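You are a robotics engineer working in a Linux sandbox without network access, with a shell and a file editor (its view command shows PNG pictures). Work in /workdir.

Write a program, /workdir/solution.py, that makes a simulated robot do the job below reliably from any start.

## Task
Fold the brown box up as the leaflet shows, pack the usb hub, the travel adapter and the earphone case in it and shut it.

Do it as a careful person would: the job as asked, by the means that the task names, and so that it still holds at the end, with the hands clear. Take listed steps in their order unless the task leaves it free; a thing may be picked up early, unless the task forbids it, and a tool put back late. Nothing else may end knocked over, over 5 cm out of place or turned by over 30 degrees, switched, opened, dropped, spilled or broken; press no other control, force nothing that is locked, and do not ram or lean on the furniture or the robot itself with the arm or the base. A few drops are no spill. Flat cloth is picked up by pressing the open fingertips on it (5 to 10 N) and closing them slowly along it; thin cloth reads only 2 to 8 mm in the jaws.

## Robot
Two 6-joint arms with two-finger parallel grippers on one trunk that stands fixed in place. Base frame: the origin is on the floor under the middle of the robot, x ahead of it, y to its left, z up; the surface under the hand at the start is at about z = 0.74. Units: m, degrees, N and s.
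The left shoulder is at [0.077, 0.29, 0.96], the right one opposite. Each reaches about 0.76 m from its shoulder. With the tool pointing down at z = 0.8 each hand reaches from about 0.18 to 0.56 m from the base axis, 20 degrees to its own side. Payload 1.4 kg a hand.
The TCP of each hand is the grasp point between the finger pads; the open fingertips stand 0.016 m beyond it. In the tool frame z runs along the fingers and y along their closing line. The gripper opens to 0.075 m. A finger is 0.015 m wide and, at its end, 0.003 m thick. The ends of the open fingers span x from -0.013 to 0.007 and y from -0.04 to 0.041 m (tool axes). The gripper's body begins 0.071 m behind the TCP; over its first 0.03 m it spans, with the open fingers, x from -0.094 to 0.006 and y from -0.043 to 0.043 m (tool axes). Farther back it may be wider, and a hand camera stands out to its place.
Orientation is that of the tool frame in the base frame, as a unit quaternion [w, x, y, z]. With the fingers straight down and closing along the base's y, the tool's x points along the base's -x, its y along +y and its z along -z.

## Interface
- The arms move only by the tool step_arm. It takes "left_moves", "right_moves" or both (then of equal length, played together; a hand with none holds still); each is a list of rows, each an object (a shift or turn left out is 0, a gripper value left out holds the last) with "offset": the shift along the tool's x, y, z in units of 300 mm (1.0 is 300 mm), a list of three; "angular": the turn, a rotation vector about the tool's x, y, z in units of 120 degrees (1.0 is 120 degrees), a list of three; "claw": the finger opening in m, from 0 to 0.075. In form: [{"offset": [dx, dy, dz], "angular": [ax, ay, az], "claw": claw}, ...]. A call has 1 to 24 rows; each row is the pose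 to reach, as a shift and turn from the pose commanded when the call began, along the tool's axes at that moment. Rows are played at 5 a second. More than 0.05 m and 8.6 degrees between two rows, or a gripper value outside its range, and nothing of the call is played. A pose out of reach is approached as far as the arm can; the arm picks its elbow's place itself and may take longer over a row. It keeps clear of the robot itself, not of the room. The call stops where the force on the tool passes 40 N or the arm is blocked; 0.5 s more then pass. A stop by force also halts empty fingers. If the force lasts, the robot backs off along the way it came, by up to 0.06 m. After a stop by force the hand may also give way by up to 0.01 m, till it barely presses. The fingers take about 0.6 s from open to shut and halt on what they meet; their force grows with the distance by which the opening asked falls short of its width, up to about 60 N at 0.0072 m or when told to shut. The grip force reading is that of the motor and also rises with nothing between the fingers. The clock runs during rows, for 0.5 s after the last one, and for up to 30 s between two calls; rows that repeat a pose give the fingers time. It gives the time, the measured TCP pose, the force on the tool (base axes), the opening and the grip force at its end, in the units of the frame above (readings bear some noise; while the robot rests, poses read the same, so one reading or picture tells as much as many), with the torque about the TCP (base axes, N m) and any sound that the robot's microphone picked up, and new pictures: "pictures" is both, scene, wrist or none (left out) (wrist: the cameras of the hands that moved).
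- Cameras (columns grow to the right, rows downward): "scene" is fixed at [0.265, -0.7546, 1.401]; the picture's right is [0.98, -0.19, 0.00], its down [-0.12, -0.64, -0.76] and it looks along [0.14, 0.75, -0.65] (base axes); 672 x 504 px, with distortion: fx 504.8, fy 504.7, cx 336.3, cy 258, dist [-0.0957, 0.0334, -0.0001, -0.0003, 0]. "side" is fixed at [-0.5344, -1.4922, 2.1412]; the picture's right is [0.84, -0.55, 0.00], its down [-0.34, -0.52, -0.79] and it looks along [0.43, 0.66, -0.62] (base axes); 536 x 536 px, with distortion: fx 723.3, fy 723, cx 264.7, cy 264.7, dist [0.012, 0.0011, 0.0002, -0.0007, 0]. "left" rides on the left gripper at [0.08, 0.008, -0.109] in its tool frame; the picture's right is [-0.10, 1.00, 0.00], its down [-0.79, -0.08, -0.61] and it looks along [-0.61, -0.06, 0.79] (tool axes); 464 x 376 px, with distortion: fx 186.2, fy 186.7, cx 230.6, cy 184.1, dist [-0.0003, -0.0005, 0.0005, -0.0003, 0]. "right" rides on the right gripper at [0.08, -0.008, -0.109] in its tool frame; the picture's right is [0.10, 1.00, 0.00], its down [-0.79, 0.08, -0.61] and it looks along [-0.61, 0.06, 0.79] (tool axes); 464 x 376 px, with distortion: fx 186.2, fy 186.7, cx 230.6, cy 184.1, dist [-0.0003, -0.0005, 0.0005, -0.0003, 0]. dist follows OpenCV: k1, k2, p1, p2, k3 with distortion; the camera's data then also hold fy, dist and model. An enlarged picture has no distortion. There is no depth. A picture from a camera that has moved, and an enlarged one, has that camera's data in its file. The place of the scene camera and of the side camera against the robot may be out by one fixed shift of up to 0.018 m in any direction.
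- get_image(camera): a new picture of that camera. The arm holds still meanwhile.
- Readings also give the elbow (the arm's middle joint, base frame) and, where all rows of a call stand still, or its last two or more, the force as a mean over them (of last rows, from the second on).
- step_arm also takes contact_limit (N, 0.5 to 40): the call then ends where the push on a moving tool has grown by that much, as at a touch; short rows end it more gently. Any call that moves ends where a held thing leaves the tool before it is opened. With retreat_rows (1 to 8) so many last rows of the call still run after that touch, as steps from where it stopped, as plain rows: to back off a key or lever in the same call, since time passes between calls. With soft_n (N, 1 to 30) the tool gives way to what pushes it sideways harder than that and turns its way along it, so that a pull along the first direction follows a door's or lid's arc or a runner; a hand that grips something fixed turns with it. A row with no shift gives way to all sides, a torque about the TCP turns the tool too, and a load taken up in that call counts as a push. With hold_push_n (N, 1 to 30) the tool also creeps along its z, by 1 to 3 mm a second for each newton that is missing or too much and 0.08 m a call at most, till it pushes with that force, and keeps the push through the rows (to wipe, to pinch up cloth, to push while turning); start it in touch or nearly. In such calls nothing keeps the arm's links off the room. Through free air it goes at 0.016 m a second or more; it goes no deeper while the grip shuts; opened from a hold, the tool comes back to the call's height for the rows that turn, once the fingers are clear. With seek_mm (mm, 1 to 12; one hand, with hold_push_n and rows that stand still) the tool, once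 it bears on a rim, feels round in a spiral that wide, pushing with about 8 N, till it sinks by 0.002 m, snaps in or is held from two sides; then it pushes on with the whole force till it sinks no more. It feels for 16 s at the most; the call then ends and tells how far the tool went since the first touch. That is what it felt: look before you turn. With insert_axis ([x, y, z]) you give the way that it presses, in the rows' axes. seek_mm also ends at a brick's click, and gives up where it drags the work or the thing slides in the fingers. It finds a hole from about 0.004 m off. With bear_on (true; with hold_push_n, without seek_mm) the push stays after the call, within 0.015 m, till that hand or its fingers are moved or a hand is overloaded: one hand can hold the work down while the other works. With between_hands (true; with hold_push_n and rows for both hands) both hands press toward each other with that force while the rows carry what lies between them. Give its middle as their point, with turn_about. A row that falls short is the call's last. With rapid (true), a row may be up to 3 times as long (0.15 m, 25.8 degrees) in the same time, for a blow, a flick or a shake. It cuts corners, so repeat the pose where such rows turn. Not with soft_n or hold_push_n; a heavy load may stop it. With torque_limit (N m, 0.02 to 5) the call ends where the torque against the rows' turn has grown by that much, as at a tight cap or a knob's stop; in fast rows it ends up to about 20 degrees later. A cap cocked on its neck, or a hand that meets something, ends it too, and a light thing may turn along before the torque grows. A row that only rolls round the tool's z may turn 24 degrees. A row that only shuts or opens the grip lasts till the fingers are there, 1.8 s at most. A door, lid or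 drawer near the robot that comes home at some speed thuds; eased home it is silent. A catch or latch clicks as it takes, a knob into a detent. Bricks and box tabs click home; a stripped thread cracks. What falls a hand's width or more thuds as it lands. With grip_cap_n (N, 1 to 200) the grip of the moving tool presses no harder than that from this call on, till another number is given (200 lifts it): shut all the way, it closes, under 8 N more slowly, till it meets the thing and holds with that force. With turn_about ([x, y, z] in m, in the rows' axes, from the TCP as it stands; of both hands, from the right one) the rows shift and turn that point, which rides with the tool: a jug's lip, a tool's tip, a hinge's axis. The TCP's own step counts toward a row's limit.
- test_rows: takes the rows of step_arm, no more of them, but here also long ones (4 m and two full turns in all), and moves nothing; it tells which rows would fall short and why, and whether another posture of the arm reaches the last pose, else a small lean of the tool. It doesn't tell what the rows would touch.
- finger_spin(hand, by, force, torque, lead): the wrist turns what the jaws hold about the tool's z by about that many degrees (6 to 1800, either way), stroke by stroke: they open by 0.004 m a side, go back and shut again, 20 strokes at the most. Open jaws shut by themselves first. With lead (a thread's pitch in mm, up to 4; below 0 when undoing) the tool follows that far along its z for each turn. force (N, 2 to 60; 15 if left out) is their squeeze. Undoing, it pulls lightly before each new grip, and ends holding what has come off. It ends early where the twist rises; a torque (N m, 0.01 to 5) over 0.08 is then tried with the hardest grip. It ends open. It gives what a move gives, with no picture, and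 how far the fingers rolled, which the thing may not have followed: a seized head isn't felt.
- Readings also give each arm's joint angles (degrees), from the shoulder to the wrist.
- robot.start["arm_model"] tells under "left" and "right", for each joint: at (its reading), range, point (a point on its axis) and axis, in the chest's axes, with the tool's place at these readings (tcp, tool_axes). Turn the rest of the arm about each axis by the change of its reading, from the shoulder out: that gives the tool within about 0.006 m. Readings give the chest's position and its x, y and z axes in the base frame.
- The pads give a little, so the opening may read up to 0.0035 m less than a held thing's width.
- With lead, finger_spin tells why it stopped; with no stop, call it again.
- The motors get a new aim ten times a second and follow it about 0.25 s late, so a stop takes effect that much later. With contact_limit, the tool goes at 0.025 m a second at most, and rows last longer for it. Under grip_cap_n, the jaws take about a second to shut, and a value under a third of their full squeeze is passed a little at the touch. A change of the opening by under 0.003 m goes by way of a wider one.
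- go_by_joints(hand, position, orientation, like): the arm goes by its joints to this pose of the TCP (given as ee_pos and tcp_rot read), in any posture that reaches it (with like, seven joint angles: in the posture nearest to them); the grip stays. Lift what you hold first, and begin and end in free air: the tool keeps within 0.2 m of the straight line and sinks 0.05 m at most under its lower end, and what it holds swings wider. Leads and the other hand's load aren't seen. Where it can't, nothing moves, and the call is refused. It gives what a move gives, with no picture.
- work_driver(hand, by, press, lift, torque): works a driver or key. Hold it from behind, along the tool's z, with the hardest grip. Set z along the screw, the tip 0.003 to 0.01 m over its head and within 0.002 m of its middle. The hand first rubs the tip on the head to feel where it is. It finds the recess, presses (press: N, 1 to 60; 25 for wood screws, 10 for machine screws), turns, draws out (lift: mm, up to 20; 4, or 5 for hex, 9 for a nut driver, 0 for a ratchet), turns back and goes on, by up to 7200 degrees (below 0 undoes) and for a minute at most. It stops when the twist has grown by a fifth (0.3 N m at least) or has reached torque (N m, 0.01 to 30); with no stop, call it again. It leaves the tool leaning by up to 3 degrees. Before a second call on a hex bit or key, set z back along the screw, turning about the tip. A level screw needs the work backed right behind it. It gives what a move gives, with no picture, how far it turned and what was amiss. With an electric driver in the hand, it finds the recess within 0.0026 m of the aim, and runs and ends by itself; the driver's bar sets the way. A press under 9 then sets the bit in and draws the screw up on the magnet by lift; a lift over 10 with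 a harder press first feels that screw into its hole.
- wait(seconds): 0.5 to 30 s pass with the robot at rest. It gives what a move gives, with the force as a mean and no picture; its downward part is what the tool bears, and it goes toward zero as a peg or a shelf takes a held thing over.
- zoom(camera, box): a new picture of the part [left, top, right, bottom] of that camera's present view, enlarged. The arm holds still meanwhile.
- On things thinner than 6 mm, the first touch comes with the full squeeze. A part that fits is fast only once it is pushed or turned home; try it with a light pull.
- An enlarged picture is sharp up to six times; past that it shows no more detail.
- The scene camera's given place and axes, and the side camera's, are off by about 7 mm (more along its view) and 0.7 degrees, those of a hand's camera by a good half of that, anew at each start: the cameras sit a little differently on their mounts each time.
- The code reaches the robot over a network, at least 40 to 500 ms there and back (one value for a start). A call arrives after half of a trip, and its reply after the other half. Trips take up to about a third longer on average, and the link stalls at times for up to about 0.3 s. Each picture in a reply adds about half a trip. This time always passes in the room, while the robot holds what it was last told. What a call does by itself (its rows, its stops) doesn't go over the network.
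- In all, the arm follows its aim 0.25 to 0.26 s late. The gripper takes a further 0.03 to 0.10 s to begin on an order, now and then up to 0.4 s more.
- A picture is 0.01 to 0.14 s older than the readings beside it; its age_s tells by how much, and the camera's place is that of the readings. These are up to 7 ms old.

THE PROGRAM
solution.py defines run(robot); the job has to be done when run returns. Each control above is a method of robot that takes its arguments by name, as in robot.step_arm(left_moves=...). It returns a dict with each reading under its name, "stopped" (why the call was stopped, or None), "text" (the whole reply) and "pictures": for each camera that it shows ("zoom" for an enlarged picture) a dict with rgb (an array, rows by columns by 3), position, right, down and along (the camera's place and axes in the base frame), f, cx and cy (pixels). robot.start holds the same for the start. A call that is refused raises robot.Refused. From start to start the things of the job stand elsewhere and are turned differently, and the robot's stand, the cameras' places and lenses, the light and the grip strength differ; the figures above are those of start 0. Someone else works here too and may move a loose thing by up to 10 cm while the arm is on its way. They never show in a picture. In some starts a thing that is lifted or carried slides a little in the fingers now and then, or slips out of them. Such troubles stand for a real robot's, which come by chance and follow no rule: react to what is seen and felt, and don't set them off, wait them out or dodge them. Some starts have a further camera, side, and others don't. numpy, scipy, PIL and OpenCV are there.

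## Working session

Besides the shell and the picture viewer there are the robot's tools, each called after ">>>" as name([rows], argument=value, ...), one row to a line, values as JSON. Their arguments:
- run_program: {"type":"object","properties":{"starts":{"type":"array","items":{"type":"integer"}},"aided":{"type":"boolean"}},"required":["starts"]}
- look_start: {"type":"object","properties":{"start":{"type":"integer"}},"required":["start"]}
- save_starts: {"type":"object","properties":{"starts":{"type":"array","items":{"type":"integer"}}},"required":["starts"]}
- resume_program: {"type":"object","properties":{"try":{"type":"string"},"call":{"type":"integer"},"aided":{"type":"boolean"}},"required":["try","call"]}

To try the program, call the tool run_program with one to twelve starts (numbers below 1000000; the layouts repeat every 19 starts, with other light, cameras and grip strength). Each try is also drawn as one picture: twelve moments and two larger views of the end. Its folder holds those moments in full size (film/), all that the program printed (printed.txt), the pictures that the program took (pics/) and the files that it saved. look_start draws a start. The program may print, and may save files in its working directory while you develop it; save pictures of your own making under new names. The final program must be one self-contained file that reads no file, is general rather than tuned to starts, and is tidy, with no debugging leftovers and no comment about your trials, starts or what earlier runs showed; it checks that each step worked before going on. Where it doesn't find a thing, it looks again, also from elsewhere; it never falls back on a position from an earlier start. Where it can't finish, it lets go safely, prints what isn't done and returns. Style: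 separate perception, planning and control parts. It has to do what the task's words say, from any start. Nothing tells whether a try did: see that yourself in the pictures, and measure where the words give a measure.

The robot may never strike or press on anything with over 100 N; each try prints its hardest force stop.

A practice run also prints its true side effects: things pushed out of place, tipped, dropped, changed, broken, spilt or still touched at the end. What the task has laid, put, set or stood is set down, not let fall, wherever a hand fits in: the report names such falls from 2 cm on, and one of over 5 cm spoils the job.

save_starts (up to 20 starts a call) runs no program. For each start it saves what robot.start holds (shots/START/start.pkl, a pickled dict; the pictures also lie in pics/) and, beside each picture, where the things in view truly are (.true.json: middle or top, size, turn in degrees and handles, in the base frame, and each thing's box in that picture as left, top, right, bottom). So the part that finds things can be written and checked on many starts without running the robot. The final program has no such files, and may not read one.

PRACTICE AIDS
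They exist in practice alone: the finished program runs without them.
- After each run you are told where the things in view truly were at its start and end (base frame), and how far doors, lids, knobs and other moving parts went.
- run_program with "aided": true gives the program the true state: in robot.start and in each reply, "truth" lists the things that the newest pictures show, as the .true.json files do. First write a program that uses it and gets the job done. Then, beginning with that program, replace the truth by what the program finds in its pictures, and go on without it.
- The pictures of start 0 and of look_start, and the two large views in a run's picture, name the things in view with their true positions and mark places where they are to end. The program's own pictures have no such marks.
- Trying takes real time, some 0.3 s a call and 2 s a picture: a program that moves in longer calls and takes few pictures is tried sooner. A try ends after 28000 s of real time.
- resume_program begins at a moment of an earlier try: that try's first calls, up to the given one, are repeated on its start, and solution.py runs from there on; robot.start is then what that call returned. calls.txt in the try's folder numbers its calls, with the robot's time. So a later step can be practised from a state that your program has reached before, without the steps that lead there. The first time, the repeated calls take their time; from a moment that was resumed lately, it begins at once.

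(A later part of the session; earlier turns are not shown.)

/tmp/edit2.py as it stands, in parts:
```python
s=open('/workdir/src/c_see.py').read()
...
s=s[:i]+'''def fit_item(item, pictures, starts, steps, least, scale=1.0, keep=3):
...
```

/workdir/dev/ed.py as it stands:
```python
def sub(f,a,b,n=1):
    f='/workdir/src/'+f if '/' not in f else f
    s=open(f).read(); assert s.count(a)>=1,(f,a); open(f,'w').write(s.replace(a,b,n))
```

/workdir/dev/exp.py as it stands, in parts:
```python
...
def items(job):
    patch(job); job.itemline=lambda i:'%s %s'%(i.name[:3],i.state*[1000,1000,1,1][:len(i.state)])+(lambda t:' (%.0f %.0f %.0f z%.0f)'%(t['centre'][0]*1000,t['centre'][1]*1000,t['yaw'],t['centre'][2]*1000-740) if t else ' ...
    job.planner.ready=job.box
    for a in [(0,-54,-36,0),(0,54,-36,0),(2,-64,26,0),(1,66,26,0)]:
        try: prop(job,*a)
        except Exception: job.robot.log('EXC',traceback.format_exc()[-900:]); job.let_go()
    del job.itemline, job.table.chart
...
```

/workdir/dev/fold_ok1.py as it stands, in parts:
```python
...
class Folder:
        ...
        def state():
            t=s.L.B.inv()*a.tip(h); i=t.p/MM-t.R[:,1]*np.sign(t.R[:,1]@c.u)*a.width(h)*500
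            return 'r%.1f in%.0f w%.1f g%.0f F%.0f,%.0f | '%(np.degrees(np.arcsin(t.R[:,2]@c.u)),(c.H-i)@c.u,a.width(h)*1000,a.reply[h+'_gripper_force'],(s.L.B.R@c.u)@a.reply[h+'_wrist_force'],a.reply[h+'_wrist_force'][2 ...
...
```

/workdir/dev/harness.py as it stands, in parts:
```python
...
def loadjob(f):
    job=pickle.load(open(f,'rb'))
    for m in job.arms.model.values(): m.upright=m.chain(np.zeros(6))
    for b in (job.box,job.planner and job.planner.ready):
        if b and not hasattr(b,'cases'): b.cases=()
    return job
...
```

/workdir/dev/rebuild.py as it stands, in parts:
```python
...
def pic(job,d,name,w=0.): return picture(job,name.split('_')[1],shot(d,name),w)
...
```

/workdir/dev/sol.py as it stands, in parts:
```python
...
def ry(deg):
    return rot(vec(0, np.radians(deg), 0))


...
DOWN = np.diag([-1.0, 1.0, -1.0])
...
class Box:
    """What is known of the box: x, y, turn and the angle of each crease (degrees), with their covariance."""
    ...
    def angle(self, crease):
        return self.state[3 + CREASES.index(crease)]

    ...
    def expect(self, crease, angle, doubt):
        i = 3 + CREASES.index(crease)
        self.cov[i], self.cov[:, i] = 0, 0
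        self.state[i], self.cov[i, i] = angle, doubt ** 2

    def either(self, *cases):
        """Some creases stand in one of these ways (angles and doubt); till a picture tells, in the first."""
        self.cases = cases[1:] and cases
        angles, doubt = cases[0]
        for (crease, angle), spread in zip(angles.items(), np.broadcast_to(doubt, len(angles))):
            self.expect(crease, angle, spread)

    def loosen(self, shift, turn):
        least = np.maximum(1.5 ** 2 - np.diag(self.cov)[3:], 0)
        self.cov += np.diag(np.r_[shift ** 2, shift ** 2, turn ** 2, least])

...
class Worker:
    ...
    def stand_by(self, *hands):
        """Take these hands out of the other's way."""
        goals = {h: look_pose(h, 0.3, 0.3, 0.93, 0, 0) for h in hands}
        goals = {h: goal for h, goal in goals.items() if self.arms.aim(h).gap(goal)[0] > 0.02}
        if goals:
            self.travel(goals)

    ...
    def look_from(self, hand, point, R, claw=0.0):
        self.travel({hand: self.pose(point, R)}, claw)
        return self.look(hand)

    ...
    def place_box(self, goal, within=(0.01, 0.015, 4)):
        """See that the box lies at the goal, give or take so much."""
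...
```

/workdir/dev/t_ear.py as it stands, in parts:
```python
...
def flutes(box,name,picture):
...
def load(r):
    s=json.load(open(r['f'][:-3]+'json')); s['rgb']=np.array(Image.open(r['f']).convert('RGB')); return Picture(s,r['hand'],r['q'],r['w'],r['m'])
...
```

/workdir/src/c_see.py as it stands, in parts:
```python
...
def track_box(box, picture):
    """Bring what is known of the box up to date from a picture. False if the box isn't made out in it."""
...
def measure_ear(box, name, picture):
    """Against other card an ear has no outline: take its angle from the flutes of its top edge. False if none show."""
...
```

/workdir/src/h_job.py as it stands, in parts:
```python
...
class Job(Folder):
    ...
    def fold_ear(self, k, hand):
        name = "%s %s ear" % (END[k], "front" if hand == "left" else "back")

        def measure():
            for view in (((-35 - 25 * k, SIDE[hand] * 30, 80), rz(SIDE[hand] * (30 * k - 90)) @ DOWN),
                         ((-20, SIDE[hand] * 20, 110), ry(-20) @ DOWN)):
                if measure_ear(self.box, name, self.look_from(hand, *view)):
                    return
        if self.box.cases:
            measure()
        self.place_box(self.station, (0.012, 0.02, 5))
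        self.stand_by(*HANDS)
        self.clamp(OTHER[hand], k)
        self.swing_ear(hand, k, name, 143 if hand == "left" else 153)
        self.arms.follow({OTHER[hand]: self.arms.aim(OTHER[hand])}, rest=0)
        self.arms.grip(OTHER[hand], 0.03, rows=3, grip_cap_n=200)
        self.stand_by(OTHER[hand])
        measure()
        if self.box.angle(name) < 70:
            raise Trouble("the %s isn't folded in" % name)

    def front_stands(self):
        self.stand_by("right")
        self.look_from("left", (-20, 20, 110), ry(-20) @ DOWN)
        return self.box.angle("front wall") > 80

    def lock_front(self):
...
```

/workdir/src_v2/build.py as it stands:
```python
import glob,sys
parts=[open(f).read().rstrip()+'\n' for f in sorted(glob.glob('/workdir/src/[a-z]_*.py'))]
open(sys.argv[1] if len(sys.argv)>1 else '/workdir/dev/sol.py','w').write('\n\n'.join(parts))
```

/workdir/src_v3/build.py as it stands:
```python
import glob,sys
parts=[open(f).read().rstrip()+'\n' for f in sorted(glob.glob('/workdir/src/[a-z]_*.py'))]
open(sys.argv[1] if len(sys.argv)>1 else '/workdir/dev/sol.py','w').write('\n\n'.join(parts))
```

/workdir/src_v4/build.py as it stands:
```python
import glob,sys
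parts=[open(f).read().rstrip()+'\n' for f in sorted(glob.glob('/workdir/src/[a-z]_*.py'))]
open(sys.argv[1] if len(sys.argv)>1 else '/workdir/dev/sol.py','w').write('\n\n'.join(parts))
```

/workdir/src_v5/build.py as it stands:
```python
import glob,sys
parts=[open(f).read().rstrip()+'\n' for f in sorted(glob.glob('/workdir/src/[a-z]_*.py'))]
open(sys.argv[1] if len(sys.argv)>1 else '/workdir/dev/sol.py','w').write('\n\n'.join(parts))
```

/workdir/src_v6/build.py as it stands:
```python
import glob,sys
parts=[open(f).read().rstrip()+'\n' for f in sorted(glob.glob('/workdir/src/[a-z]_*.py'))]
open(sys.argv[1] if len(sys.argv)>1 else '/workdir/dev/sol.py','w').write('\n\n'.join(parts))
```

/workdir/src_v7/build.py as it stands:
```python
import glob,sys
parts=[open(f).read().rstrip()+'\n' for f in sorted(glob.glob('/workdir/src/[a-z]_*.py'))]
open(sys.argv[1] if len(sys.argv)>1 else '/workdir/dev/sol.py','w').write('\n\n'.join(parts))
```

```bash
cd /workdir; python - <<'E'
import sys; sys.path.insert(0,'dev')
from ed import sub
sub('h_job.py','''        self.look_from("left", (-20, 20, 110), ry(-20) @ DOWN)
        return self.box.angle("front wall") > 80
''','''        picture = self.look_from("left", (-20, 20, 110), ry(-20) @ DOWN)
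        if self.box.angle("front wall") < 20:
            measure_ear(self.box, "near front ear", picture)
        return self.box.angle("front wall") > 80
''')
sub('h_job.py','''            return
        self.place_box(self.station, (0.012, 0.02, 5))
        self.stand_by("right")
        self.look_from("left", (0, 170, 95)''','''            return
        if self.box.angle("front wall") < 20 and self.box.angle("near front ear") < 70:
            self.fold_ear(-1, "left")
        self.place_box(self.station, (0.012, 0.02, 5))
        self.stand_by("right")
        self.look_from("left", (0, 170, 95)''')
E
python src/build.py; cat > dev/t_ear5.py <<'E'
import sys,re; sys.path.insert(0,'/workdir/dev')
from t_ear import *
job=loadjob('/workdir/dev/j_108_start92.pkl'); d='/workdir/runs/108_start92'; e='near front ear'; p=pic(job,d,'441_left'); rng=np.random.default_rng(0)
for t in range(14):
    b=Box(.3845+rng.normal()*.002,.0217+rng.normal()*.002,-.9+rng.normal()*.5)
    for c,a in {'near side':86,'far side':88,'inner wall':24,'far front ear':83,'far back ear':89,e:-29,'near back ear':-29}.items(): b.expect(c,a+rng.normal(),1)
    b.either(({e:83},6),({e:-29},20)); b.loosen(.006,2); ok=track_box(b,p); c=copy.deepcopy(b); m=measure_ear(c,e,p); a,s=flutes(b,e,p)
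    print(ok,b.state[:3]*[1000,1000,1],'side %.0f ear %.0f'%(b.angle('near side'),b.angle(e)),m,round(c.angle(e)),a[s.argmax()],s.max().round(3),s[np.abs(a-a[s.argmax()])>16].max().round(3))
D=pickle.load(open('/workdir/dev/ears.pkl','rb')); o=[]
for r in D:
    if r['step']==10 and r['box'].angle('front wall')<20 and r is [x for x in D if x['d']==r['d'] and x['step']==10][0]:
        m=measure_ear(r['box'],e,load(r)); o.append('%s%.0f'%('' if m else '?',r['box'].angle(e)))
print(*o)
E
python dev/t_ear5.py; sed -n '/def fold_ear/,/def fold_lid_part/p' src/h_job.py
```

```text
True [411.2   0.3  -9.1] side 89 ear 83 False 83 8.0 0.091 0.071
True [411.5   0.7  -9.2] side 88 ear 83 False 83 10.0 0.092 0.072
True [412.1   0.5  -9.3] side 88 ear 83 False 83 8.0 0.091 0.074
True [411.7   0.3  -9.3] side 88 ear 86 False 86 8.0 0.092 0.075
True [411.5   0.5  -9.3] side 88 ear 83 False 83 8.0 0.087 0.075
True [409.7  -0.1  -8.8] side 91 ear 81 False 81 8.0 0.091 0.076
True [412.2   0.3  -9.3] side 87 ear 83 False 83 6.0 0.088 0.073
True [412.7   0.4  -9.4] side 87 ear 83 False 83 8.0 0.093 0.075
True [410.   -0.   -8.9] side 90 ear 83 False 83 10.0 0.097 0.07
True [412.2   0.3  -9.4] side 87 ear 83 False 83 12.0 0.089 0.073
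True [412.5   0.3  -9.4] side 87 ear 84 False 84 8.0 0.092 0.074
True [412.1   0.9  -9.3] side 88 ear 83 False 83 8.0 0.091 0.076
True [412.4   0.3  -9.4] side 87 ear 83 False 83 12.0 0.09 0.072
True [409.9  -0.1  -8.9] side 91 ear 83 False 83 12.0 0.094 0.081
88 88 86 84 84 84 88 84 86 88 86 84 86 86 88 88 86 84 82 86 88 86
    def fold_ear(self, k, hand):
        name = "%s %s ear" % (END[k], "front" if hand == "left" else "back")

        def measure():
            for view in (((-35 - 25 * k, SIDE[hand] * 30, 80), rz(SIDE[hand] * (30 * k - 90)) @ DOWN),
                         ((-20, SIDE[hand] * 20, 110), ry(-20) @ DOWN)):
                if measure_ear(self.box, name, self.look_from(hand, *view)):
                    return
        if self.box.cases:
            measure()
        self.place_box(self.station, (0.012, 0.02, 5))
        self.stand_by(*HANDS)
        self.clamp(OTHER[hand], k)
        self.swing_ear(hand, k, name, 143 if hand == "left" else 153)
        self.arms.follow({OTHER[hand]: self.arms.aim(OTHER[hand])}, rest=0)
        self.arms.grip(OTHER[hand], 0.03, rows=3, grip_cap_n=200)
        self.stand_by(OTHER[hand])
        measure()
        if self.box.angle(name) < 70:
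            raise Trouble("the %s isn't folded in" % name)

    def front_stands(self):
        self.stand_by("right")
        picture = self.look_from("left", (-20, 20, 110), ry(-20) @ DOWN)
        if self.box.angle("front wall") < 20:
            measure_ear(self.box, "near front ear", picture)
        return self.box.angle("front wall") > 80

    def lock_front(self):
        if self.front_stands() and self.arms.clicks >= 2:
            return
        if self.box.angle("front wall") < 20 and self.box.angle("near front ear") < 70:
            self.fold_ear(-1, "left")
        self.place_box(self.station, (0.012, 0.02, 5))
        self.stand_by("right")
        self.look_from("left", (0, 170, 95), rx(-25) @ DOWN)
        self.hold("right", (0, -56, 3), rx(35) @ rz(90) @ DOWN)
        self.arms.clicks = 0
        if self.box.angle("front wall") < 80:
            self.roll_wall()
        else:
            self.travel({"left": self.wall_finger(66, 48, 0, 32, heel=HEEL)[0]}, 0.032)
        self.pinch_wall()
        self.click_wall()
        if not self.front_stands():
            raise Trouble("the tabs don't hold")

    def fold_lid_part(self, k):
```

```bash
cd /workdir; python src/build.py /workdir/solution.py; python -c "import ast;ast.parse(open('solution.py').read())"; awk 'length>130' solution.py | wc -l; cp solution.py solution_v5.py; cp -r src src_v8; diff solution_v4.py solution.py | wc -l; grep -nE "open\(|pickle|truth|#" solution.py | head -30
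```

```text
0
38
27:# ---------------------------------------------------------------- geometry
116:# ---------------------------------------------------------------- arm model
126:    # joint zeros, base shift, base tilt, sag, link lengths, camera shift, camera turn
228:# ---------------------------------------------------------------- models of the things
382:# ---------------------------------------------------------------- perception
871:# ---------------------------------------------------------------- planning
904:# Places (box frame), leans about x and turns of both hands that are like those of the folding.
910:# Places (box frame) and turns of the left hand from which a side's angle shows: a small one, and one near the upright.
913:# Those from which it looks into the open box.
1229:# ---------------------------------------------------------------- control
1422:    # free moves
1481:    # looking
1564:    # moving things
1930:# ---------------------------------------------------------------- the job
```

>>> run_program(starts=[111,120,84,91,95,96,98,99,100,109], aided=false)

```text
start 111: the program ran to its end; ended at 1602 s after 756 calls; force stops 0; side effects: none; picture: runs/109_start111/film.png
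truly, at the start (base frame, m): brown box middle [0.355, -0.095, 0.742], turned -168.0 degrees; usb hub middle [0.513, 0.123, 0.749], turned -105.0 degrees; brown box inside top [0.356, -0.097, 0.743], turned -168.0 degrees; travel adapter middle [0.546, -0.008, 0.754], turned 177.0 degrees; earphone case middle [0.516, -0.25, 0.754], turned -59.0 degrees; brown box inner wall middle [0.32, 0.071, 0.742], turned to -0.0 degrees (shut 90.0, open 0.0); brown box back wall middle [0.378, -0.205, 0.742], turned to -0.0 degrees (shut 90.0, open 0.0); brown box wall top middle [0.326, 0.043, 0.742], turned to -0.0 degrees (shut 90.0, open 0.0); brown box right back ear middle [0.273, -0.226, 0.741], turned to 0.0 degrees (shut 90.0, open 0.0); brown box front wall middle [0.332, 0.015, 0.742], turned to -0.0 degrees (shut 90.0, open 0.0); brown box lid middle [0.4, -0.31, 0.742], turned to 0.0 degrees (shut 90.0, open 0.0); brown box right lid wing middle [0.306, -0.333, 0.742], turned to -0.0 degrees (shut 90.0, open 0.0); brown box right side middle [0.25, -0.117, 0.741], turned to 0.0 degrees (shut 90.0, open 0.0); brown box left front ear middle [0.437, 0.037, 0.742], turned to -0.0 degrees (shut 90.0, open 0.0); brown box right front ear middle [0.227, -0.007, 0.741], turned to 0.0 degrees (shut 90.0, open 0.0); brown box left back ear middle [0.483, -0.182, 0.742], turned to 0.0 degrees (shut 90.0, open 0.0)
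truly, at the end (base frame, m): brown box middle [0.396, 0.029, 0.741], turned 179.0 degrees; usb hub middle [0.388, -0.007, 0.752], turned 179.0 degrees; brown box inside top [0.396, 0.027, 0.743], turned 179.0 degrees; travel adapter middle [0.43, 0.056, 0.757], turned 178.0 degrees; earphone case middle [0.365, 0.053, 0.755], turned 178.0 degrees; brown box wall top middle [0.397, 0.112, 0.793], turned to 88.1 degrees (shut 90.0, open 0.0); brown box right front ear middle [0.345, 0.113, 0.767], turned to 89.6 degrees (shut 90.0, open 0.0); brown box front wall middle [0.397, 0.115, 0.767], turned to 89.4 degrees (shut 90.0, open 0.0); brown box inner wall middle [0.397, 0.108, 0.768], turned to 91.1 degrees (shut 90.0, open 0.0); brown box lid flap middle [0.397, 0.104, 0.766], turned to 85.3 degrees (shut 90.0, open 0.0); brown box left front ear middle [0.45, 0.111, 0.767], turned to 89.6 degrees (shut 90.0, open 0.0); brown box right back ear middle [0.342, -0.054, 0.767], turned to 89.6 degrees (shut 90.0, open 0.0); brown box back wall middle [0.395, -0.059, 0.767], turned to 87.6 degrees (shut 90.0, open 0.0); lattice grid middle [0.362, -0.545, 0.749], turned 0.0 degrees; brown box right side middle [0.314, 0.03, 0.767], turned to 89.6 degrees (shut 90.0, open 0.0); brown box right lid wing middle [0.319, 0.025, 0.77], turned to 88.5 degrees (shut 90.0, open 0.0)
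truly, parts that move: brown box inner wall turns from 90 (shut) to 0 (open) degrees: -0 at the start, -0 to 121.3 on the way, 91.1 at the end; brown box back wall turns from 90 (shut) to 0 (open) degrees: -0 at the start, -0.2 to 90.5 on the way, 87.6 at the end; brown box wall top turns from 90 (shut) to 0 (open) degrees: -0 at the start, -0 to 90 on the way, 88.1 at the end; brown box right back ear turns from 90 (shut) to 0 (open) degrees: 0 at the start, -29.3 to 157.1 on the way, 89.6 at the end; brown box front wall turns from 90 (shut) to 0 (open) degrees: -0 at the start, -0.3 to 90.7 on the way, 89.4 at the end; brown box lid turns from 90 (shut) to 0 (open) degrees: 0 at the start, -0.6 to 94.4 on the way, 94.4 at the end; brown box right lid wing turns from 90 (shut) to 0 (open) degrees: -0 at the start, -0 to 152.5 on the way, 88.5 at the end; brown box right side turns from 90 (shut) to 0 (open) degrees: 0 at the start, 0 to 147.2 on the way, 89.6 at the end
The box is folded, packed and shut.

start 120: the program ran to its end; ended at 1628 s after 725 calls; force stops 1, the hardest at 40 N; side effects: none; picture: runs/109_start120/film.png
truly, at the start (base frame, m): brown box middle [0.304, 0.0, 0.741], turned -157.0 degrees; usb hub middle [0.51, 0.148, 0.749], turned 61.0 degrees; brown box inside top [0.304, -0.001, 0.743], turned -157.0 degrees; travel adapter middle [0.516, 0.047, 0.754], turned 24.0 degrees; earphone case middle [0.594, -0.173, 0.752], turned 66.0 degrees; brown box left front ear middle [0.359, 0.145, 0.741], turned to -0.0 degrees (shut 90.0, open 0.0); brown box back wall middle [0.347, -0.103, 0.741], turned to -0.0 degrees (shut 90.0, open 0.0); brown box wall top middle [0.249, 0.13, 0.741], turned to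 -0.0 degrees (shut 90.0, open 0.0); brown box front wall middle [0.26, 0.104, 0.741], turned to -0.0 degrees (shut 90.0, open 0.0); brown box right back ear middle [0.248, -0.144, 0.741], turned to 0.0 degrees (shut 90.0, open 0.0); brown box inner wall middle [0.238, 0.157, 0.741], turned to 0.0 degrees (shut 90.0, open 0.0); brown box lid middle [0.388, -0.202, 0.741], turned to 0.0 degrees (shut 90.0, open 0.0); brown box right lid wing middle [0.3, -0.242, 0.741], turned to 0.0 degrees (shut 90.0, open 0.0); brown box left side middle [0.402, 0.042, 0.741], turned to -0.0 degrees (shut 90.0, open 0.0); brown box right side middle [0.205, -0.041, 0.741], turned to -0.0 degrees (shut 90.0, open 0.0); brown box left back ear middle [0.445, -0.061, 0.741], turned to 0.0 degrees (shut 90.0, open 0.0)
truly, at the end (base frame, m): brown box middle [0.387, 0.057, 0.741], turned 179.0 degrees; usb hub middle [0.383, 0.02, 0.752], turned -1.0 degrees; brown box inside top [0.387, 0.055, 0.743], turned 179.0 degrees; travel adapter middle [0.418, 0.089, 0.757], turned -90.0 degrees; earphone case middle [0.348, 0.081, 0.755], turned -1.0 degrees; brown box wall top middle [0.388, 0.14, 0.793], turned to 87.8 degrees (shut 90.0, open 0.0); brown box right front ear middle [0.335, 0.141, 0.767], turned to 89.6 degrees (shut 90.0, open 0.0); brown box front wall middle [0.388, 0.144, 0.767], turned to 89.4 degrees (shut 90.0, open 0.0); lattice grid middle [0.362, -0.445, 0.749], turned 0.0 degrees; brown box inner wall middle [0.388, 0.136, 0.768], turned to 91.3 degrees (shut 90.0, open 0.0); brown box lid flap middle [0.388, 0.132, 0.765], turned to 85.2 degrees (shut 90.0, open 0.0); brown box left front ear middle [0.44, 0.14, 0.767], turned to 89.6 degrees (shut 90.0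, open 0.0); brown box right side middle [0.305, 0.058, 0.767], turned to 89.7 degrees (shut 90.0, open 0.0); brown box right lid wing middle [0.309, 0.053, 0.769], turned to 88.7 degrees (shut 90.0, open 0.0); brown box lid middle [0.387, 0.05, 0.789], turned to 94.6 degrees (shut 90.0, open 0.0); brown box right back ear middle [0.333, -0.026, 0.767], turned to 89.6 degrees (shut 90.0, open 0.0)
truly, parts that move: brown box left front ear turns from 90 (shut) to 0 (open) degrees: -0 at the start, -16.5 to 148.2 on the way, 89.6 at the end; brown box back wall turns from 90 (shut) to 0 (open) degrees: -0 at the start, -0.2 to 90.5 on the way, 87.7 at the end; brown box wall top turns from 90 (shut) to 0 (open) degrees: -0 at the start, -0 to 90.1 on the way, 87.8 at the end; brown box front wall turns from 90 (shut) to 0 (open) degrees: -0 at the start, -0.2 to 90.6 on the way, 89.4 at the end; brown box right back ear turns from 90 (shut) to 0 (open) degrees: 0 at the start, -43.5 to 158.1 on the way, 89.6 at the end; brown box inner wall turns from 90 (shut) to 0 (open) degrees: 0 at the start, 0 to 133.4 on the way, 91.3 at the end; brown box lid turns from 90 (shut) to 0 (open) degrees: 0 at the start, -1.2 to 94.6 on the way, 94.6 at the end; brown box right lid wing turns from 90 (shut) to 0 (open) degrees: 0 at the start, 0 to 152.7 on the way, 88.7 at the end
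The box is folded, packed and shut.

start 84: the program ran to its end; ended at 1374 s after 652 calls; force stops 0; side effects: none; picture: runs/109_start84/film.png
truly, at the start (base frame, m): brown box middle [0.315, 0.004, 0.741], turned -169.0 degrees; usb hub middle [0.467, 0.342, 0.749], turned 60.0 degrees; brown box inside top [0.315, 0.002, 0.743], turned -169.0 degrees; travel adapter middle [0.53, 0.153, 0.754], turned -97.0 degrees; earphone case middle [0.534, -0.094, 0.752], turned 6.0 degrees; brown box right side middle [0.209, -0.016, 0.741], turned to -0.0 degrees (shut 90.0, open 0.0); brown box left front ear middle [0.399, 0.135, 0.741], turned to -0.0 degrees (shut 90.0, open 0.0); brown box inner wall middle [0.283, 0.171, 0.741], turned to 0.0 degrees (shut 90.0, open 0.0); brown box wall top middle [0.288, 0.143, 0.741], turned to -0.0 degrees (shut 90.0, open 0.0); brown box front wall middle [0.294, 0.114, 0.741], turned to -0.0 degrees (shut 90.0, open 0.0); brown box right back ear middle [0.23, -0.126, 0.741], turned to 0.0 degrees (shut 90.0, open 0.0); brown box back wall middle [0.335, -0.106, 0.741], turned to -0.0 degrees (shut 90.0, open 0.0); brown box right front ear middle [0.188, 0.095, 0.741], turned to -0.0 degrees (shut 90.0, open 0.0); brown box left side middle [0.42, 0.024, 0.741], turned to -0.0 degrees (shut 90.0, open 0.0); brown box left back ear middle [0.441, -0.086, 0.741], turned to 0.0 degrees (shut 90.0, open 0.0); brown box right lid wing middle [0.261, -0.233, 0.741], turned to 0.0 degrees (shut 90.0, open 0.0)
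truly, at the end (base frame, m): brown box middle [0.392, 0.06, 0.741], turned -180.0 degrees; brown box inside top [0.392, 0.058, 0.743], turned -180.0 degrees; travel adapter middle [0.426, 0.096, 0.757], turned -90.0 degrees; earphone case middle [0.358, 0.084, 0.755], turned -1.0 degrees; brown box wall top middle [0.392, 0.143, 0.793], turned to 86.7 degrees (shut 90.0, open 0.0); brown box front wall middle [0.392, 0.147, 0.767], turned to 89.4 degrees (shut 90.0, open 0.0); lattice grid middle [0.362, -0.445, 0.749], turned 0.0 degrees; brown box inner wall middle [0.392, 0.139, 0.768], turned to 92.5 degrees (shut 90.0, open 0.0); brown box lid flap middle [0.392, 0.135, 0.765], turned to 85.9 degrees (shut 90.0, open 0.0); brown box left front ear middle [0.444, 0.143, 0.767], turned to 89.6 degrees (shut 90.0, open 0.0); brown box right side middle [0.31, 0.06, 0.767], turned to 89.7 degrees (shut 90.0, open 0.0); brown box right lid wing middle [0.315, 0.056, 0.769], turned to 89.4 degrees (shut 90.0, open 0.0); brown box lid middle [0.392, 0.053, 0.789], turned to 94.0 degrees (shut 90.0, open 0.0); brown box right back ear middle [0.339, -0.022, 0.767], turned to 92.8 degrees (shut 90.0, open 0.0); brown box back wall middle [0.392, -0.028, 0.767], turned to 88.2 degrees (shut 90.0, open 0.0); brown box left lid wing middle [0.469, 0.056, 0.769], turned to 91.0 degrees (shut 90.0, open 0.0)
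truly, parts that move: brown box right side turns from 90 (shut) to 0 (open) degrees: -0 at the start, -0 to 145.3 on the way, 89.7 at the end; brown box left front ear turns from 90 (shut) to 0 (open) degrees: -0 at the start, -16 to 142.7 on the way, 89.6 at the end; brown box inner wall turns from 90 (shut) to 0 (open) degrees: 0 at the start, 0 to 132 on the way, 92.5 at the end; brown box wall top turns from 90 (shut) to 0 (open) degrees: -0 at the start, -0 to 89.4 on the way, 86.7 at the end; brown box front wall turns from 90 (shut) to 0 (open) degrees: -0 at the start, -0.2 to 90.6 on the way, 89.4 at the end; brown box right back ear turns from 90 (shut) to 0 (open) degrees: 0 at the start, -25 to 160.3 on the way, 92.8 at the end; brown box back wall turns from 90 (shut) to 0 (open) degrees: -0 at the start, -0.2 to 90.5 on the way, 88.2 at the end; brown box right front ear turns from 90 (shut) to 0 (open) degrees: -0 at the start, -25.1 to 149.7 on the way, 89.6 at the end
The box is folded, packed and shut.

start 91: the program ran to its end; ended at 1600 s after 715 calls; force stops 0; side effects: none; picture: runs/109_start91/film.png
truly, at the start (base frame, m): brown box middle [0.372, 0.149, 0.742], turned -161.0 degrees; usb hub middle [0.513, 0.419, 0.749], turned 18.0 degrees; brown box inside top [0.373, 0.148, 0.743], turned -161.0 degrees; travel adapter middle [0.546, 0.028, 0.756], turned 121.0 degrees; earphone case middle [0.518, -0.13, 0.755], turned 125.0 degrees; brown box right back ear middle [0.306, 0.009, 0.742], turned to 0.0 degrees (shut 90.0, open 0.0); brown box right lid wing middle [0.351, -0.093, 0.741], turned to 0.0 degrees (shut 90.0, open 0.0); brown box right front ear middle [0.235, 0.222, 0.742], turned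 to -0.0 degrees (shut 90.0, open 0.0); brown box right side middle [0.271, 0.115, 0.742], turned to -0.0 degrees (shut 90.0, open 0.0); brown box front wall middle [0.336, 0.256, 0.742], turned to -0.0 degrees (shut 90.0, open 0.0); brown box back wall middle [0.408, 0.043, 0.741], turned to -0.0 degrees (shut 90.0, open 0.0); brown box wall top middle [0.327, 0.283, 0.742], turned to 0.0 degrees (shut 90.0, open 0.0); brown box lid middle [0.442, -0.059, 0.741], turned to 0.0 degrees (shut 90.0, open 0.0); brown box inner wall middle [0.318, 0.31, 0.742], turned to 0.0 degrees (shut 90.0, open 0.0); brown box left front ear middle [0.438, 0.29, 0.741], turned to 0.0 degrees (shut 90.0, open 0.0); brown box left side middle [0.474, 0.183, 0.741], turned to 0.0 degrees (shut 90.0, open 0.0)
truly, at the end (base frame, m): brown box middle [0.401, 0.055, 0.741], turned 180.0 degrees; usb hub middle [0.395, 0.019, 0.752], turned -1.0 degrees; brown box inside top [0.401, 0.054, 0.743], turned 180.0 degrees; travel adapter middle [0.432, 0.08, 0.757], turned 89.0 degrees; earphone case middle [0.367, 0.08, 0.755], turned 180.0 degrees; lattice grid middle [0.362, -0.395, 0.749], turned 0.0 degrees; brown box wall top middle [0.401, 0.139, 0.793], turned to 86.8 degrees (shut 90.0, open 0.0); brown box front wall middle [0.401, 0.142, 0.767], turned to 89.5 degrees (shut 90.0, open 0.0); brown box inner wall middle [0.401, 0.135, 0.768], turned to 92.5 degrees (shut 90.0, open 0.0); brown box lid flap middle [0.401, 0.131, 0.765], turned to 84.9 degrees (shut 90.0, open 0.0); brown box left front ear middle [0.453, 0.139, 0.767], turned to 89.6 degrees (shut 90.0, open 0.0); brown box right side middle [0.319, 0.056, 0.767], turned to 89.8 degrees (shut 90.0, open 0.0); brown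 box right lid wing middle [0.323, 0.051, 0.769], turned to 89.1 degrees (shut 90.0, open 0.0); brown box lid middle [0.401, 0.048, 0.789], turned to 94.7 degrees (shut 90.0, open 0.0); brown box right back ear middle [0.347, -0.028, 0.767], turned to 89.5 degrees (shut 90.0, open 0.0); brown box back wall middle [0.4, -0.032, 0.767], turned to 87.7 degrees (shut 90.0, open 0.0)
truly, parts that move: brown box right back ear turns from 90 (shut) to 0 (open) degrees: 0 at the start, -38.5 to 156.5 on the way, 89.5 at the end; brown box right lid wing turns from 90 (shut) to 0 (open) degrees: 0 at the start, 0 to 154.8 on the way, 89.1 at the end; brown box right front ear turns from 90 (shut) to 0 (open) degrees: -0 at the start, -38.6 to 149 on the way, 89.6 at the end; brown box right side turns from 90 (shut) to 0 (open) degrees: -0 at the start, -0 to 149.3 on the way, 89.8 at the end; brown box front wall turns from 90 (shut) to 0 (open) degrees: -0 at the start, -0.3 to 90.6 on the way, 89.5 at the end; brown box back wall turns from 90 (shut) to 0 (open) degrees: -0 at the start, -0.4 to 90.5 on the way, 87.7 at the end; brown box wall top turns from 90 (shut) to 0 (open) degrees: 0 at the start, -0.6 to 89.5 on the way, 86.8 at the end; brown box lid turns from 90 (shut) to 0 (open) degrees: 0 at the start, -0.6 to 94.7 on the way, 94.7 at the end
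The box is folded, packed and shut.

start 95: the program ran to its end; ended at 1503 s after 714 calls; force stops 1, the hardest at 40 N; side effects: none; picture: runs/109_start95/film.png
truly, at the start (base frame, m): brown box middle [0.357, -0.037, 0.741], turned 174.0 degrees; usb hub middle [0.577, 0.141, 0.749], turned -31.0 degrees; brown box inside top [0.357, -0.039, 0.743], turned 174.0 degrees; travel adapter middle [0.551, -0.027, 0.754], turned 99.0 degrees; earphone case middle [0.551, -0.166, 0.752], turned 84.0 degrees; brown box back wall middle [0.346, -0.149, 0.741], turned to -0.0 degrees (shut 90.0, open 0.0); brown box lid middle [0.335, -0.256, 0.741], turned to 0.0 degrees (shut 90.0, open 0.0); brown box left lid wing middle [0.431, -0.269, 0.741], turned to 0.0 degrees (shut 90.0, open 0.0); brown box right lid wing middle [0.238, -0.249, 0.741], turned to 0.0 degrees (shut 90.0, open 0.0); brown box left back ear middle [0.452, -0.159, 0.741], turned to 0.0 degrees (shut 90.0, open 0.0); brown box right back ear middle [0.239, -0.138, 0.741], turned to 0.0 degrees (shut 90.0, open 0.0); brown box lid flap middle [0.325, -0.357, 0.741], turned to 0.0 degrees (shut 90.0, open 0.0); brown box inner wall middle [0.374, 0.131, 0.741], turned to -0.0 degrees (shut 90.0, open 0.0); brown box wall top middle [0.371, 0.103, 0.741], turned to -0.0 degrees (shut 90.0, open 0.0); brown box right front ear middle [0.262, 0.085, 0.741], turned to -0.0 degrees (shut 90.0, open 0.0); brown box front wall middle [0.368, 0.074, 0.741], turned to -0.0 degrees (shut 90.0, open 0.0)
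truly, at the end (base frame, m): brown box middle [0.401, 0.017, 0.741], turned 180.0 degrees; usb hub middle [0.399, -0.019, 0.752], turned 0.0 degrees; brown box inside top [0.401, 0.015, 0.743], turned 180.0 degrees; travel adapter middle [0.432, 0.048, 0.757], turned 89.0 degrees; earphone case middle [0.366, 0.043, 0.755], turned -180.0 degrees; brown box wall top middle [0.401, 0.101, 0.793], turned to 86.6 degrees (shut 90.0, open 0.0); brown box right front ear middle [0.348, 0.101, 0.767], turned to 89.6 degrees (shut 90.0, open 0.0); brown box front wall middle [0.401, 0.104, 0.767], turned to 89.4 degrees (shut 90.0, open 0.0); brown box inner wall middle [0.401, 0.097, 0.768], turned to 92.6 degrees (shut 90.0, open 0.0); brown box lid flap middle [0.401, 0.092, 0.765], turned to 85.1 degrees (shut 90.0, open 0.0); brown box right back ear middle [0.347, -0.066, 0.767], turned to 89.6 degrees (shut 90.0, open 0.0); brown box back wall middle [0.4, -0.071, 0.767], turned to 87.7 degrees (shut 90.0, open 0.0); brown box left back ear middle [0.454, -0.066, 0.767], turned to 89.6 degrees (shut 90.0, open 0.0); lattice grid middle [0.412, -0.545, 0.749], turned 0.0 degrees; brown box right side middle [0.319, 0.017, 0.767], turned to 89.7 degrees (shut 90.0, open 0.0); brown box right lid wing middle [0.323, 0.013, 0.769], turned to 89.8 degrees (shut 90.0, open 0.0)
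truly, parts that move: brown box back wall turns from 90 (shut) to 0 (open) degrees: -0 at the start, -0.4 to 90.5 on the way, 87.7 at the end; brown box lid turns from 90 (shut) to 0 (open) degrees: 0 at the start, -1.3 to 94.6 on the way, 94.6 at the end; brown box left lid wing turns from 90 (shut) to 0 (open) degrees: 0 at the start, 0 to 155.8 on the way, 90.2 at the end; brown box right lid wing turns from 90 (shut) to 0 (open) degrees: 0 at the start, 0 to 155.4 on the way, 89.8 at the end; brown box left back ear turns from 90 (shut) to 0 (open) degrees: 0 at the start, -22 to 156.9 on the way, 89.6 at the end; brown box right back ear turns from 90 (shut) to 0 (open) degrees: 0 at the start, -22.6 to 157 on the way, 89.6 at the end; brown box lid flap turns from 90 (shut) to 0 (open) degrees: 0 at the start, 0 to 111.6 on the way, 85.1 at the end; brown box inner wall turns from 90 (shut) to 0 (open) degrees: -0 at the start, -0 to 137.5 on the way, 92.6 at the end
The box is folded, packed and shut.

start 96: the program ran to its end; ended at 1560 s after 682 calls; force stops 0; side effects: none; picture: runs/109_start96/film.png
truly, at the start (base frame, m): brown box middle [0.357, -0.096, 0.741], turned -175.0 degrees; usb hub middle [0.551, 0.055, 0.749], turned 100.0 degrees; brown box inside top [0.357, -0.098, 0.743], turned -175.0 degrees; travel adapter middle [0.583, 0.181, 0.754], turned -69.0 degrees; earphone case middle [0.557, -0.272, 0.752], turned 179.0 degrees; brown box back wall middle [0.366, -0.208, 0.741], turned to -0.0 degrees (shut 90.0, open 0.0); brown box right back ear middle [0.259, -0.216, 0.741], turned to 0.0 degrees (shut 90.0, open 0.0); brown box lid middle [0.375, -0.314, 0.741], turned to 0.0 degrees (shut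 90.0, open 0.0); brown box right lid wing middle [0.278, -0.326, 0.741], turned to 0.0 degrees (shut 90.0, open 0.0); brown box right side middle [0.25, -0.105, 0.741], turned to -0.0 degrees (shut 90.0, open 0.0); brown box left back ear middle [0.473, -0.199, 0.741], turned to 0.0 degrees (shut 90.0, open 0.0); brown box left lid wing middle [0.471, -0.31, 0.741], turned to 0.0 degrees (shut 90.0, open 0.0); brown box left side middle [0.464, -0.087, 0.741], turned to -0.0 degrees (shut 90.0, open 0.0); door lever middle [0.089, 0.514, 1.021], turned to -0.0 degrees (shut 0.0, open 40.0); brown box lid flap middle [0.383, -0.417, 0.741], turned to 0.0 degrees (shut 90.0, open 0.0); brown box front wall middle [0.348, 0.016, 0.741], turned to -0.0 degrees (shut 90.0, open 0.0)
truly, at the end (base frame, m): brown box middle [0.391, 0.036, 0.741], turned -177.0 degrees; usb hub middle [0.389, 0.0, 0.752], turned -177.0 degrees; brown box inside top [0.392, 0.034, 0.743], turned -177.0 degrees; travel adapter middle [0.424, 0.066, 0.757], turned 1.0 degrees; earphone case middle [0.355, 0.059, 0.755], turned -178.0 degrees; brown box wall top middle [0.388, 0.119, 0.793], turned to 90.1 degrees (shut 90.0, open 0.0); brown box front wall middle [0.388, 0.122, 0.767], turned to 89.4 degrees (shut 90.0, open 0.0); brown box inner wall middle [0.388, 0.115, 0.767], turned to 89.3 degrees (shut 90.0, open 0.0); brown box lid flap middle [0.388, 0.111, 0.765], turned to 85.1 degrees (shut 90.0, open 0.0); brown box left front ear middle [0.44, 0.121, 0.767], turned to 89.6 degrees (shut 90.0, open 0.0); door lever middle [0.089, 0.514, 1.021], turned to -0.0 degrees (shut 0.0, open 40.0); brown box right side middle [0.31, 0.032, 0.767], turned to 89.6 degrees (shut 90.0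, open 0.0); brown box right back ear middle [0.342, -0.05, 0.767], turned to 89.5 degrees (shut 90.0, open 0.0); brown box lid middle [0.392, 0.029, 0.789], turned to 94.5 degrees (shut 90.0, open 0.0); brown box right lid wing middle [0.314, 0.028, 0.769], turned to 88.4 degrees (shut 90.0, open 0.0); brown box back wall middle [0.395, -0.052, 0.767], turned to 87.7 degrees (shut 90.0, open 0.0)
truly, parts that move: brown box back wall turns from 90 (shut) to 0 (open) degrees: -0 at the start, -0.4 to 90.5 on the way, 87.7 at the end; brown box right back ear turns from 90 (shut) to 0 (open) degrees: 0 at the start, -20.6 to 157.9 on the way, 89.5 at the end; brown box lid turns from 90 (shut) to 0 (open) degrees: 0 at the start, -1.8 to 94.5 on the way, 94.5 at the end; brown box right lid wing turns from 90 (shut) to 0 (open) degrees: 0 at the start, 0 to 151.7 on the way, 88.4 at the end; brown box right side turns from 90 (shut) to 0 (open) degrees: -0 at the start, -0 to 143.6 on the way, 89.6 at the end; brown box left back ear turns from 90 (shut) to 0 (open) degrees: 0 at the start, -16.1 to 157.3 on the way, 89.5 at the end; brown box left lid wing turns from 90 (shut) to 0 (open) degrees: 0 at the start, 0 to 153.5 on the way, 89.7 at the end; brown box left side turns from 90 (shut) to 0 (open) degrees: -0 at the start, -0.1 to 142 on the way, 89.6 at the end
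The box is folded, packed and shut.

start 98: the program ran to its end; ended at 1665 s after 773 calls; force stops 0; side effects: none; picture: runs/109_start98/film.png
truly, at the start (base frame, m): brown box middle [0.379, 0.28, 0.742], turned -178.0 degrees; usb hub middle [0.511, 0.24, 0.752], turned -107.0 degrees; brown box inside top [0.379, 0.279, 0.743], turned -178.0 degrees; travel adapter middle [0.526, 0.134, 0.756], turned -147.0 degrees; earphone case middle [0.533, 0.007, 0.752], turned -94.0 degrees; lattice grid middle [0.362, -0.395, 0.749], turned 0.0 degrees; brown box right front ear middle [0.268, 0.388, 0.742], turned to -0.0 degrees (shut 90.0, open 0.0); brown box front wall middle [0.375, 0.392, 0.742], turned to -0.0 degrees (shut 90.0, open 0.0); brown box wall top middle [0.374, 0.421, 0.742], turned to -0.0 degrees (shut 90.0, open 0.0); brown box right side middle [0.272, 0.276, 0.742], turned to 0.0 degrees (shut 90.0, open 0.0); brown box inner wall middle [0.373, 0.45, 0.742], turned to -0.0 degrees (shut 90.0, open 0.0); brown box left front ear middle [0.482, 0.397, 0.742], turned to 0.0 degrees (shut 90.0, open 0.0); brown box left side middle [0.487, 0.285, 0.741], turned to -0.0 degrees (shut 90.0, open 0.0); brown box right back ear middle [0.277, 0.164, 0.741], turned to 0.0 degrees (shut 90.0, open 0.0); brown box back wall middle [0.384, 0.168, 0.742], turned to 0.0 degrees (shut 90.0, open 0.0); brown box left back ear middle [0.491, 0.173, 0.741], turned to -0.0 degrees (shut 90.0, open 0.0)
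truly, at the end (base frame, m): brown box middle [0.392, 0.072, 0.741], turned 177.0 degrees; usb hub middle [0.389, 0.034, 0.752], turned -3.0 degrees; brown box inside top [0.392, 0.07, 0.743], turned 177.0 degrees; travel adapter middle [0.425, 0.102, 0.757], turned 87.0 degrees; earphone case middle [0.36, 0.097, 0.755], turned 177.0 degrees; brown box wall top middle [0.395, 0.155, 0.793], turned to 87.1 degrees (shut 90.0, open 0.0); lattice grid middle [0.362, -0.395, 0.749], turned 0.0 degrees; brown box right front ear middle [0.343, 0.158, 0.767], turned to 89.6 degrees (shut 90.0, open 0.0); brown box front wall middle [0.396, 0.159, 0.767], turned to 89.4 degrees (shut 90.0, open 0.0); brown box inner wall middle [0.395, 0.151, 0.768], turned to 92.0 degrees (shut 90.0, open 0.0); brown box lid flap middle [0.395, 0.147, 0.766], turned to 85.7 degrees (shut 90.0, open 0.0); brown box left front ear middle [0.448, 0.153, 0.767], turned to 89.6 degrees (shut 90.0, open 0.0); brown box right side middle [0.31, 0.076, 0.767], turned to 90.1 degrees (shut 90.0, open 0.0); brown box right lid wing middle [0.314, 0.071, 0.77], turned to 88.7 degrees (shut 90.0, open 0.0); brown box lid middle [0.391, 0.065, 0.79], turned to 94.1 degrees (shut 90.0, open 0.0); brown box left lid wing middle [0.466, 0.064, 0.77], turned to 96.0 degrees (shut 90.0, open 0.0)
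truly, parts that move: brown box right front ear turns from 90 (shut) to 0 (open) degrees: -0 at the start, -63.4 to 147 on the way, 89.6 at the end; brown box front wall turns from 90 (shut) to 0 (open) degrees: -0 at the start, -0.7 to 90.6 on the way, 89.4 at the end; brown box wall top turns from 90 (shut) to 0 (open) degrees: -0 at the start, -0 to 89.6 on the way, 87.1 at the end; brown box right side turns from 90 (shut) to 0 (open) degrees: 0 at the start, 0 to 156.4 on the way, 90.1 at the end; brown box inner wall turns from 90 (shut) to 0 (open) degrees: -0 at the start, -0 to 136.4 on the way, 92 at the end; brown box left front ear turns from 90 (shut) to 0 (open) degrees: 0 at the start, -21.2 to 144 on the way, 89.6 at the end; brown box left side turns from 90 (shut) to 0 (open) degrees: -0 at the start, -0 to 143.8 on the way, 89.6 at the end; brown box right back ear turns from 90 (shut) to 0 (open) degrees: 0 at the start, -63.4 to 158.2 on the way, 91.1 at the end
The box is folded, packed and shut.

start 99: the program ran to its end; ended at 1738 s after 815 calls; force stops 1, the hardest at 40 N; side effects: none; picture: runs/109_start99/film.png
truly, at the start (base frame, m): brown box middle [0.392, 0.022, 0.741], turned -174.0 degrees; usb hub middle [0.598, 0.122, 0.749], turned 83.0 degrees; brown box inside top [0.392, 0.02, 0.743], turned -174.0 degrees; travel adapter middle [0.613, -0.211, 0.754], turned 64.0 degrees; earphone case middle [0.594, -0.066, 0.752], turned -91.0 degrees; brown box right lid wing middle [0.32, -0.21, 0.741], turned to 0.0 degrees (shut 90.0, open 0.0); brown box lid middle [0.416, -0.196, 0.741], turned to 0.0 degrees (shut 90.0, open 0.0); brown box right back ear middle [0.298, -0.101, 0.741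], turned to 0.0 degrees (shut 90.0, open 0.0); brown box back wall middle [0.405, -0.09, 0.741], turned to -0.0 degrees (shut 90.0, open 0.0); brown box right front ear middle [0.273, 0.122, 0.741], turned to -0.0 degrees (shut 90.0, open 0.0); brown box wall top middle [0.377, 0.162, 0.741], turned to -0.0 degrees (shut 90.0, open 0.0); brown box front wall middle [0.38, 0.133, 0.741], turned to -0.0 degrees (shut 90.0, open 0.0); brown box inner wall middle [0.373, 0.19, 0.741], turned to -0.0 degrees (shut 90.0, open 0.0); brown box lid flap middle [0.428, -0.298, 0.741], turned to 0.0 degrees (shut 90.0, open 0.0); brown box left lid wing middle [0.513, -0.189, 0.741], turned to 0.0 degrees (shut 90.0, open 0.0); brown box right side middle [0.286, 0.01, 0.741], turned to -0.0 degrees (shut 90.0, open 0.0)
truly, at the end (base frame, m): brown box middle [0.399, 0.051, 0.741], turned 178.0 degrees; usb hub middle [0.393, 0.015, 0.752], turned 178.0 degrees; brown box inside top [0.399, 0.049, 0.743], turned 178.0 degrees; travel adapter middle [0.431, 0.085, 0.757], turned -91.0 degrees; earphone case middle [0.369, 0.078, 0.755], turned -2.0 degrees; brown box wall top middle [0.401, 0.135, 0.793], turned to 87.4 degrees (shut 90.0, open 0.0); brown box right front ear middle [0.349, 0.136, 0.767], turned to 89.6 degrees (shut 90.0, open 0.0); brown box front wall middle [0.401, 0.138, 0.767], turned to 89.4 degrees (shut 90.0, open 0.0); brown box inner wall middle [0.401, 0.131, 0.768], turned to 91.9 degrees (shut 90.0, open 0.0); brown box lid flap middle [0.401, 0.126, 0.766], turned to 85.5 degrees (shut 90.0, open 0.0); lattice grid middle [0.412, -0.445, 0.749], turned 0.0 degrees; brown box right side middle [0.317, 0.053, 0.767], turned to 89.6 degrees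 (shut 90.0, open 0.0); brown box right lid wing middle [0.321, 0.049, 0.77], turned to 89.3 degrees (shut 90.0, open 0.0); brown box lid middle [0.398, 0.044, 0.79], turned to 94.2 degrees (shut 90.0, open 0.0); brown box right back ear middle [0.343, -0.031, 0.767], turned to 89.8 degrees (shut 90.0, open 0.0); brown box back wall middle [0.396, -0.037, 0.767], turned to 87.8 degrees (shut 90.0, open 0.0)
truly, parts that move: brown box right lid wing turns from 90 (shut) to 0 (open) degrees: 0 at the start, 0 to 157.8 on the way, 89.3 at the end; brown box lid turns from 90 (shut) to 0 (open) degrees: 0 at the start, -0.8 to 94.2 on the way, 94.2 at the end; brown box right back ear turns from 90 (shut) to 0 (open) degrees: 0 at the start, -32.9 to 157 on the way, 89.8 at the end; brown box back wall turns from 90 (shut) to 0 (open) degrees: -0 at the start, -0.3 to 90.5 on the way, 87.8 at the end; brown box right front ear turns from 90 (shut) to 0 (open) degrees: -0 at the start, -32.9 to 147.4 on the way, 89.6 at the end; brown box wall top turns from 90 (shut) to 0 (open) degrees: -0 at the start, -0 to 89.6 on the way, 87.4 at the end; brown box front wall turns from 90 (shut) to 0 (open) degrees: -0 at the start, -0.2 to 90.6 on the way, 89.4 at the end; brown box inner wall turns from 90 (shut) to 0 (open) degrees: -0 at the start, -0 to 134.5 on the way, 91.9 at the end
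The box is folded, packed and shut.

start 100: the program ran to its end; ended at 1571 s after 758 calls; force stops 2, the hardest at 40 N; side effects: none; picture: runs/109_start100/film.png
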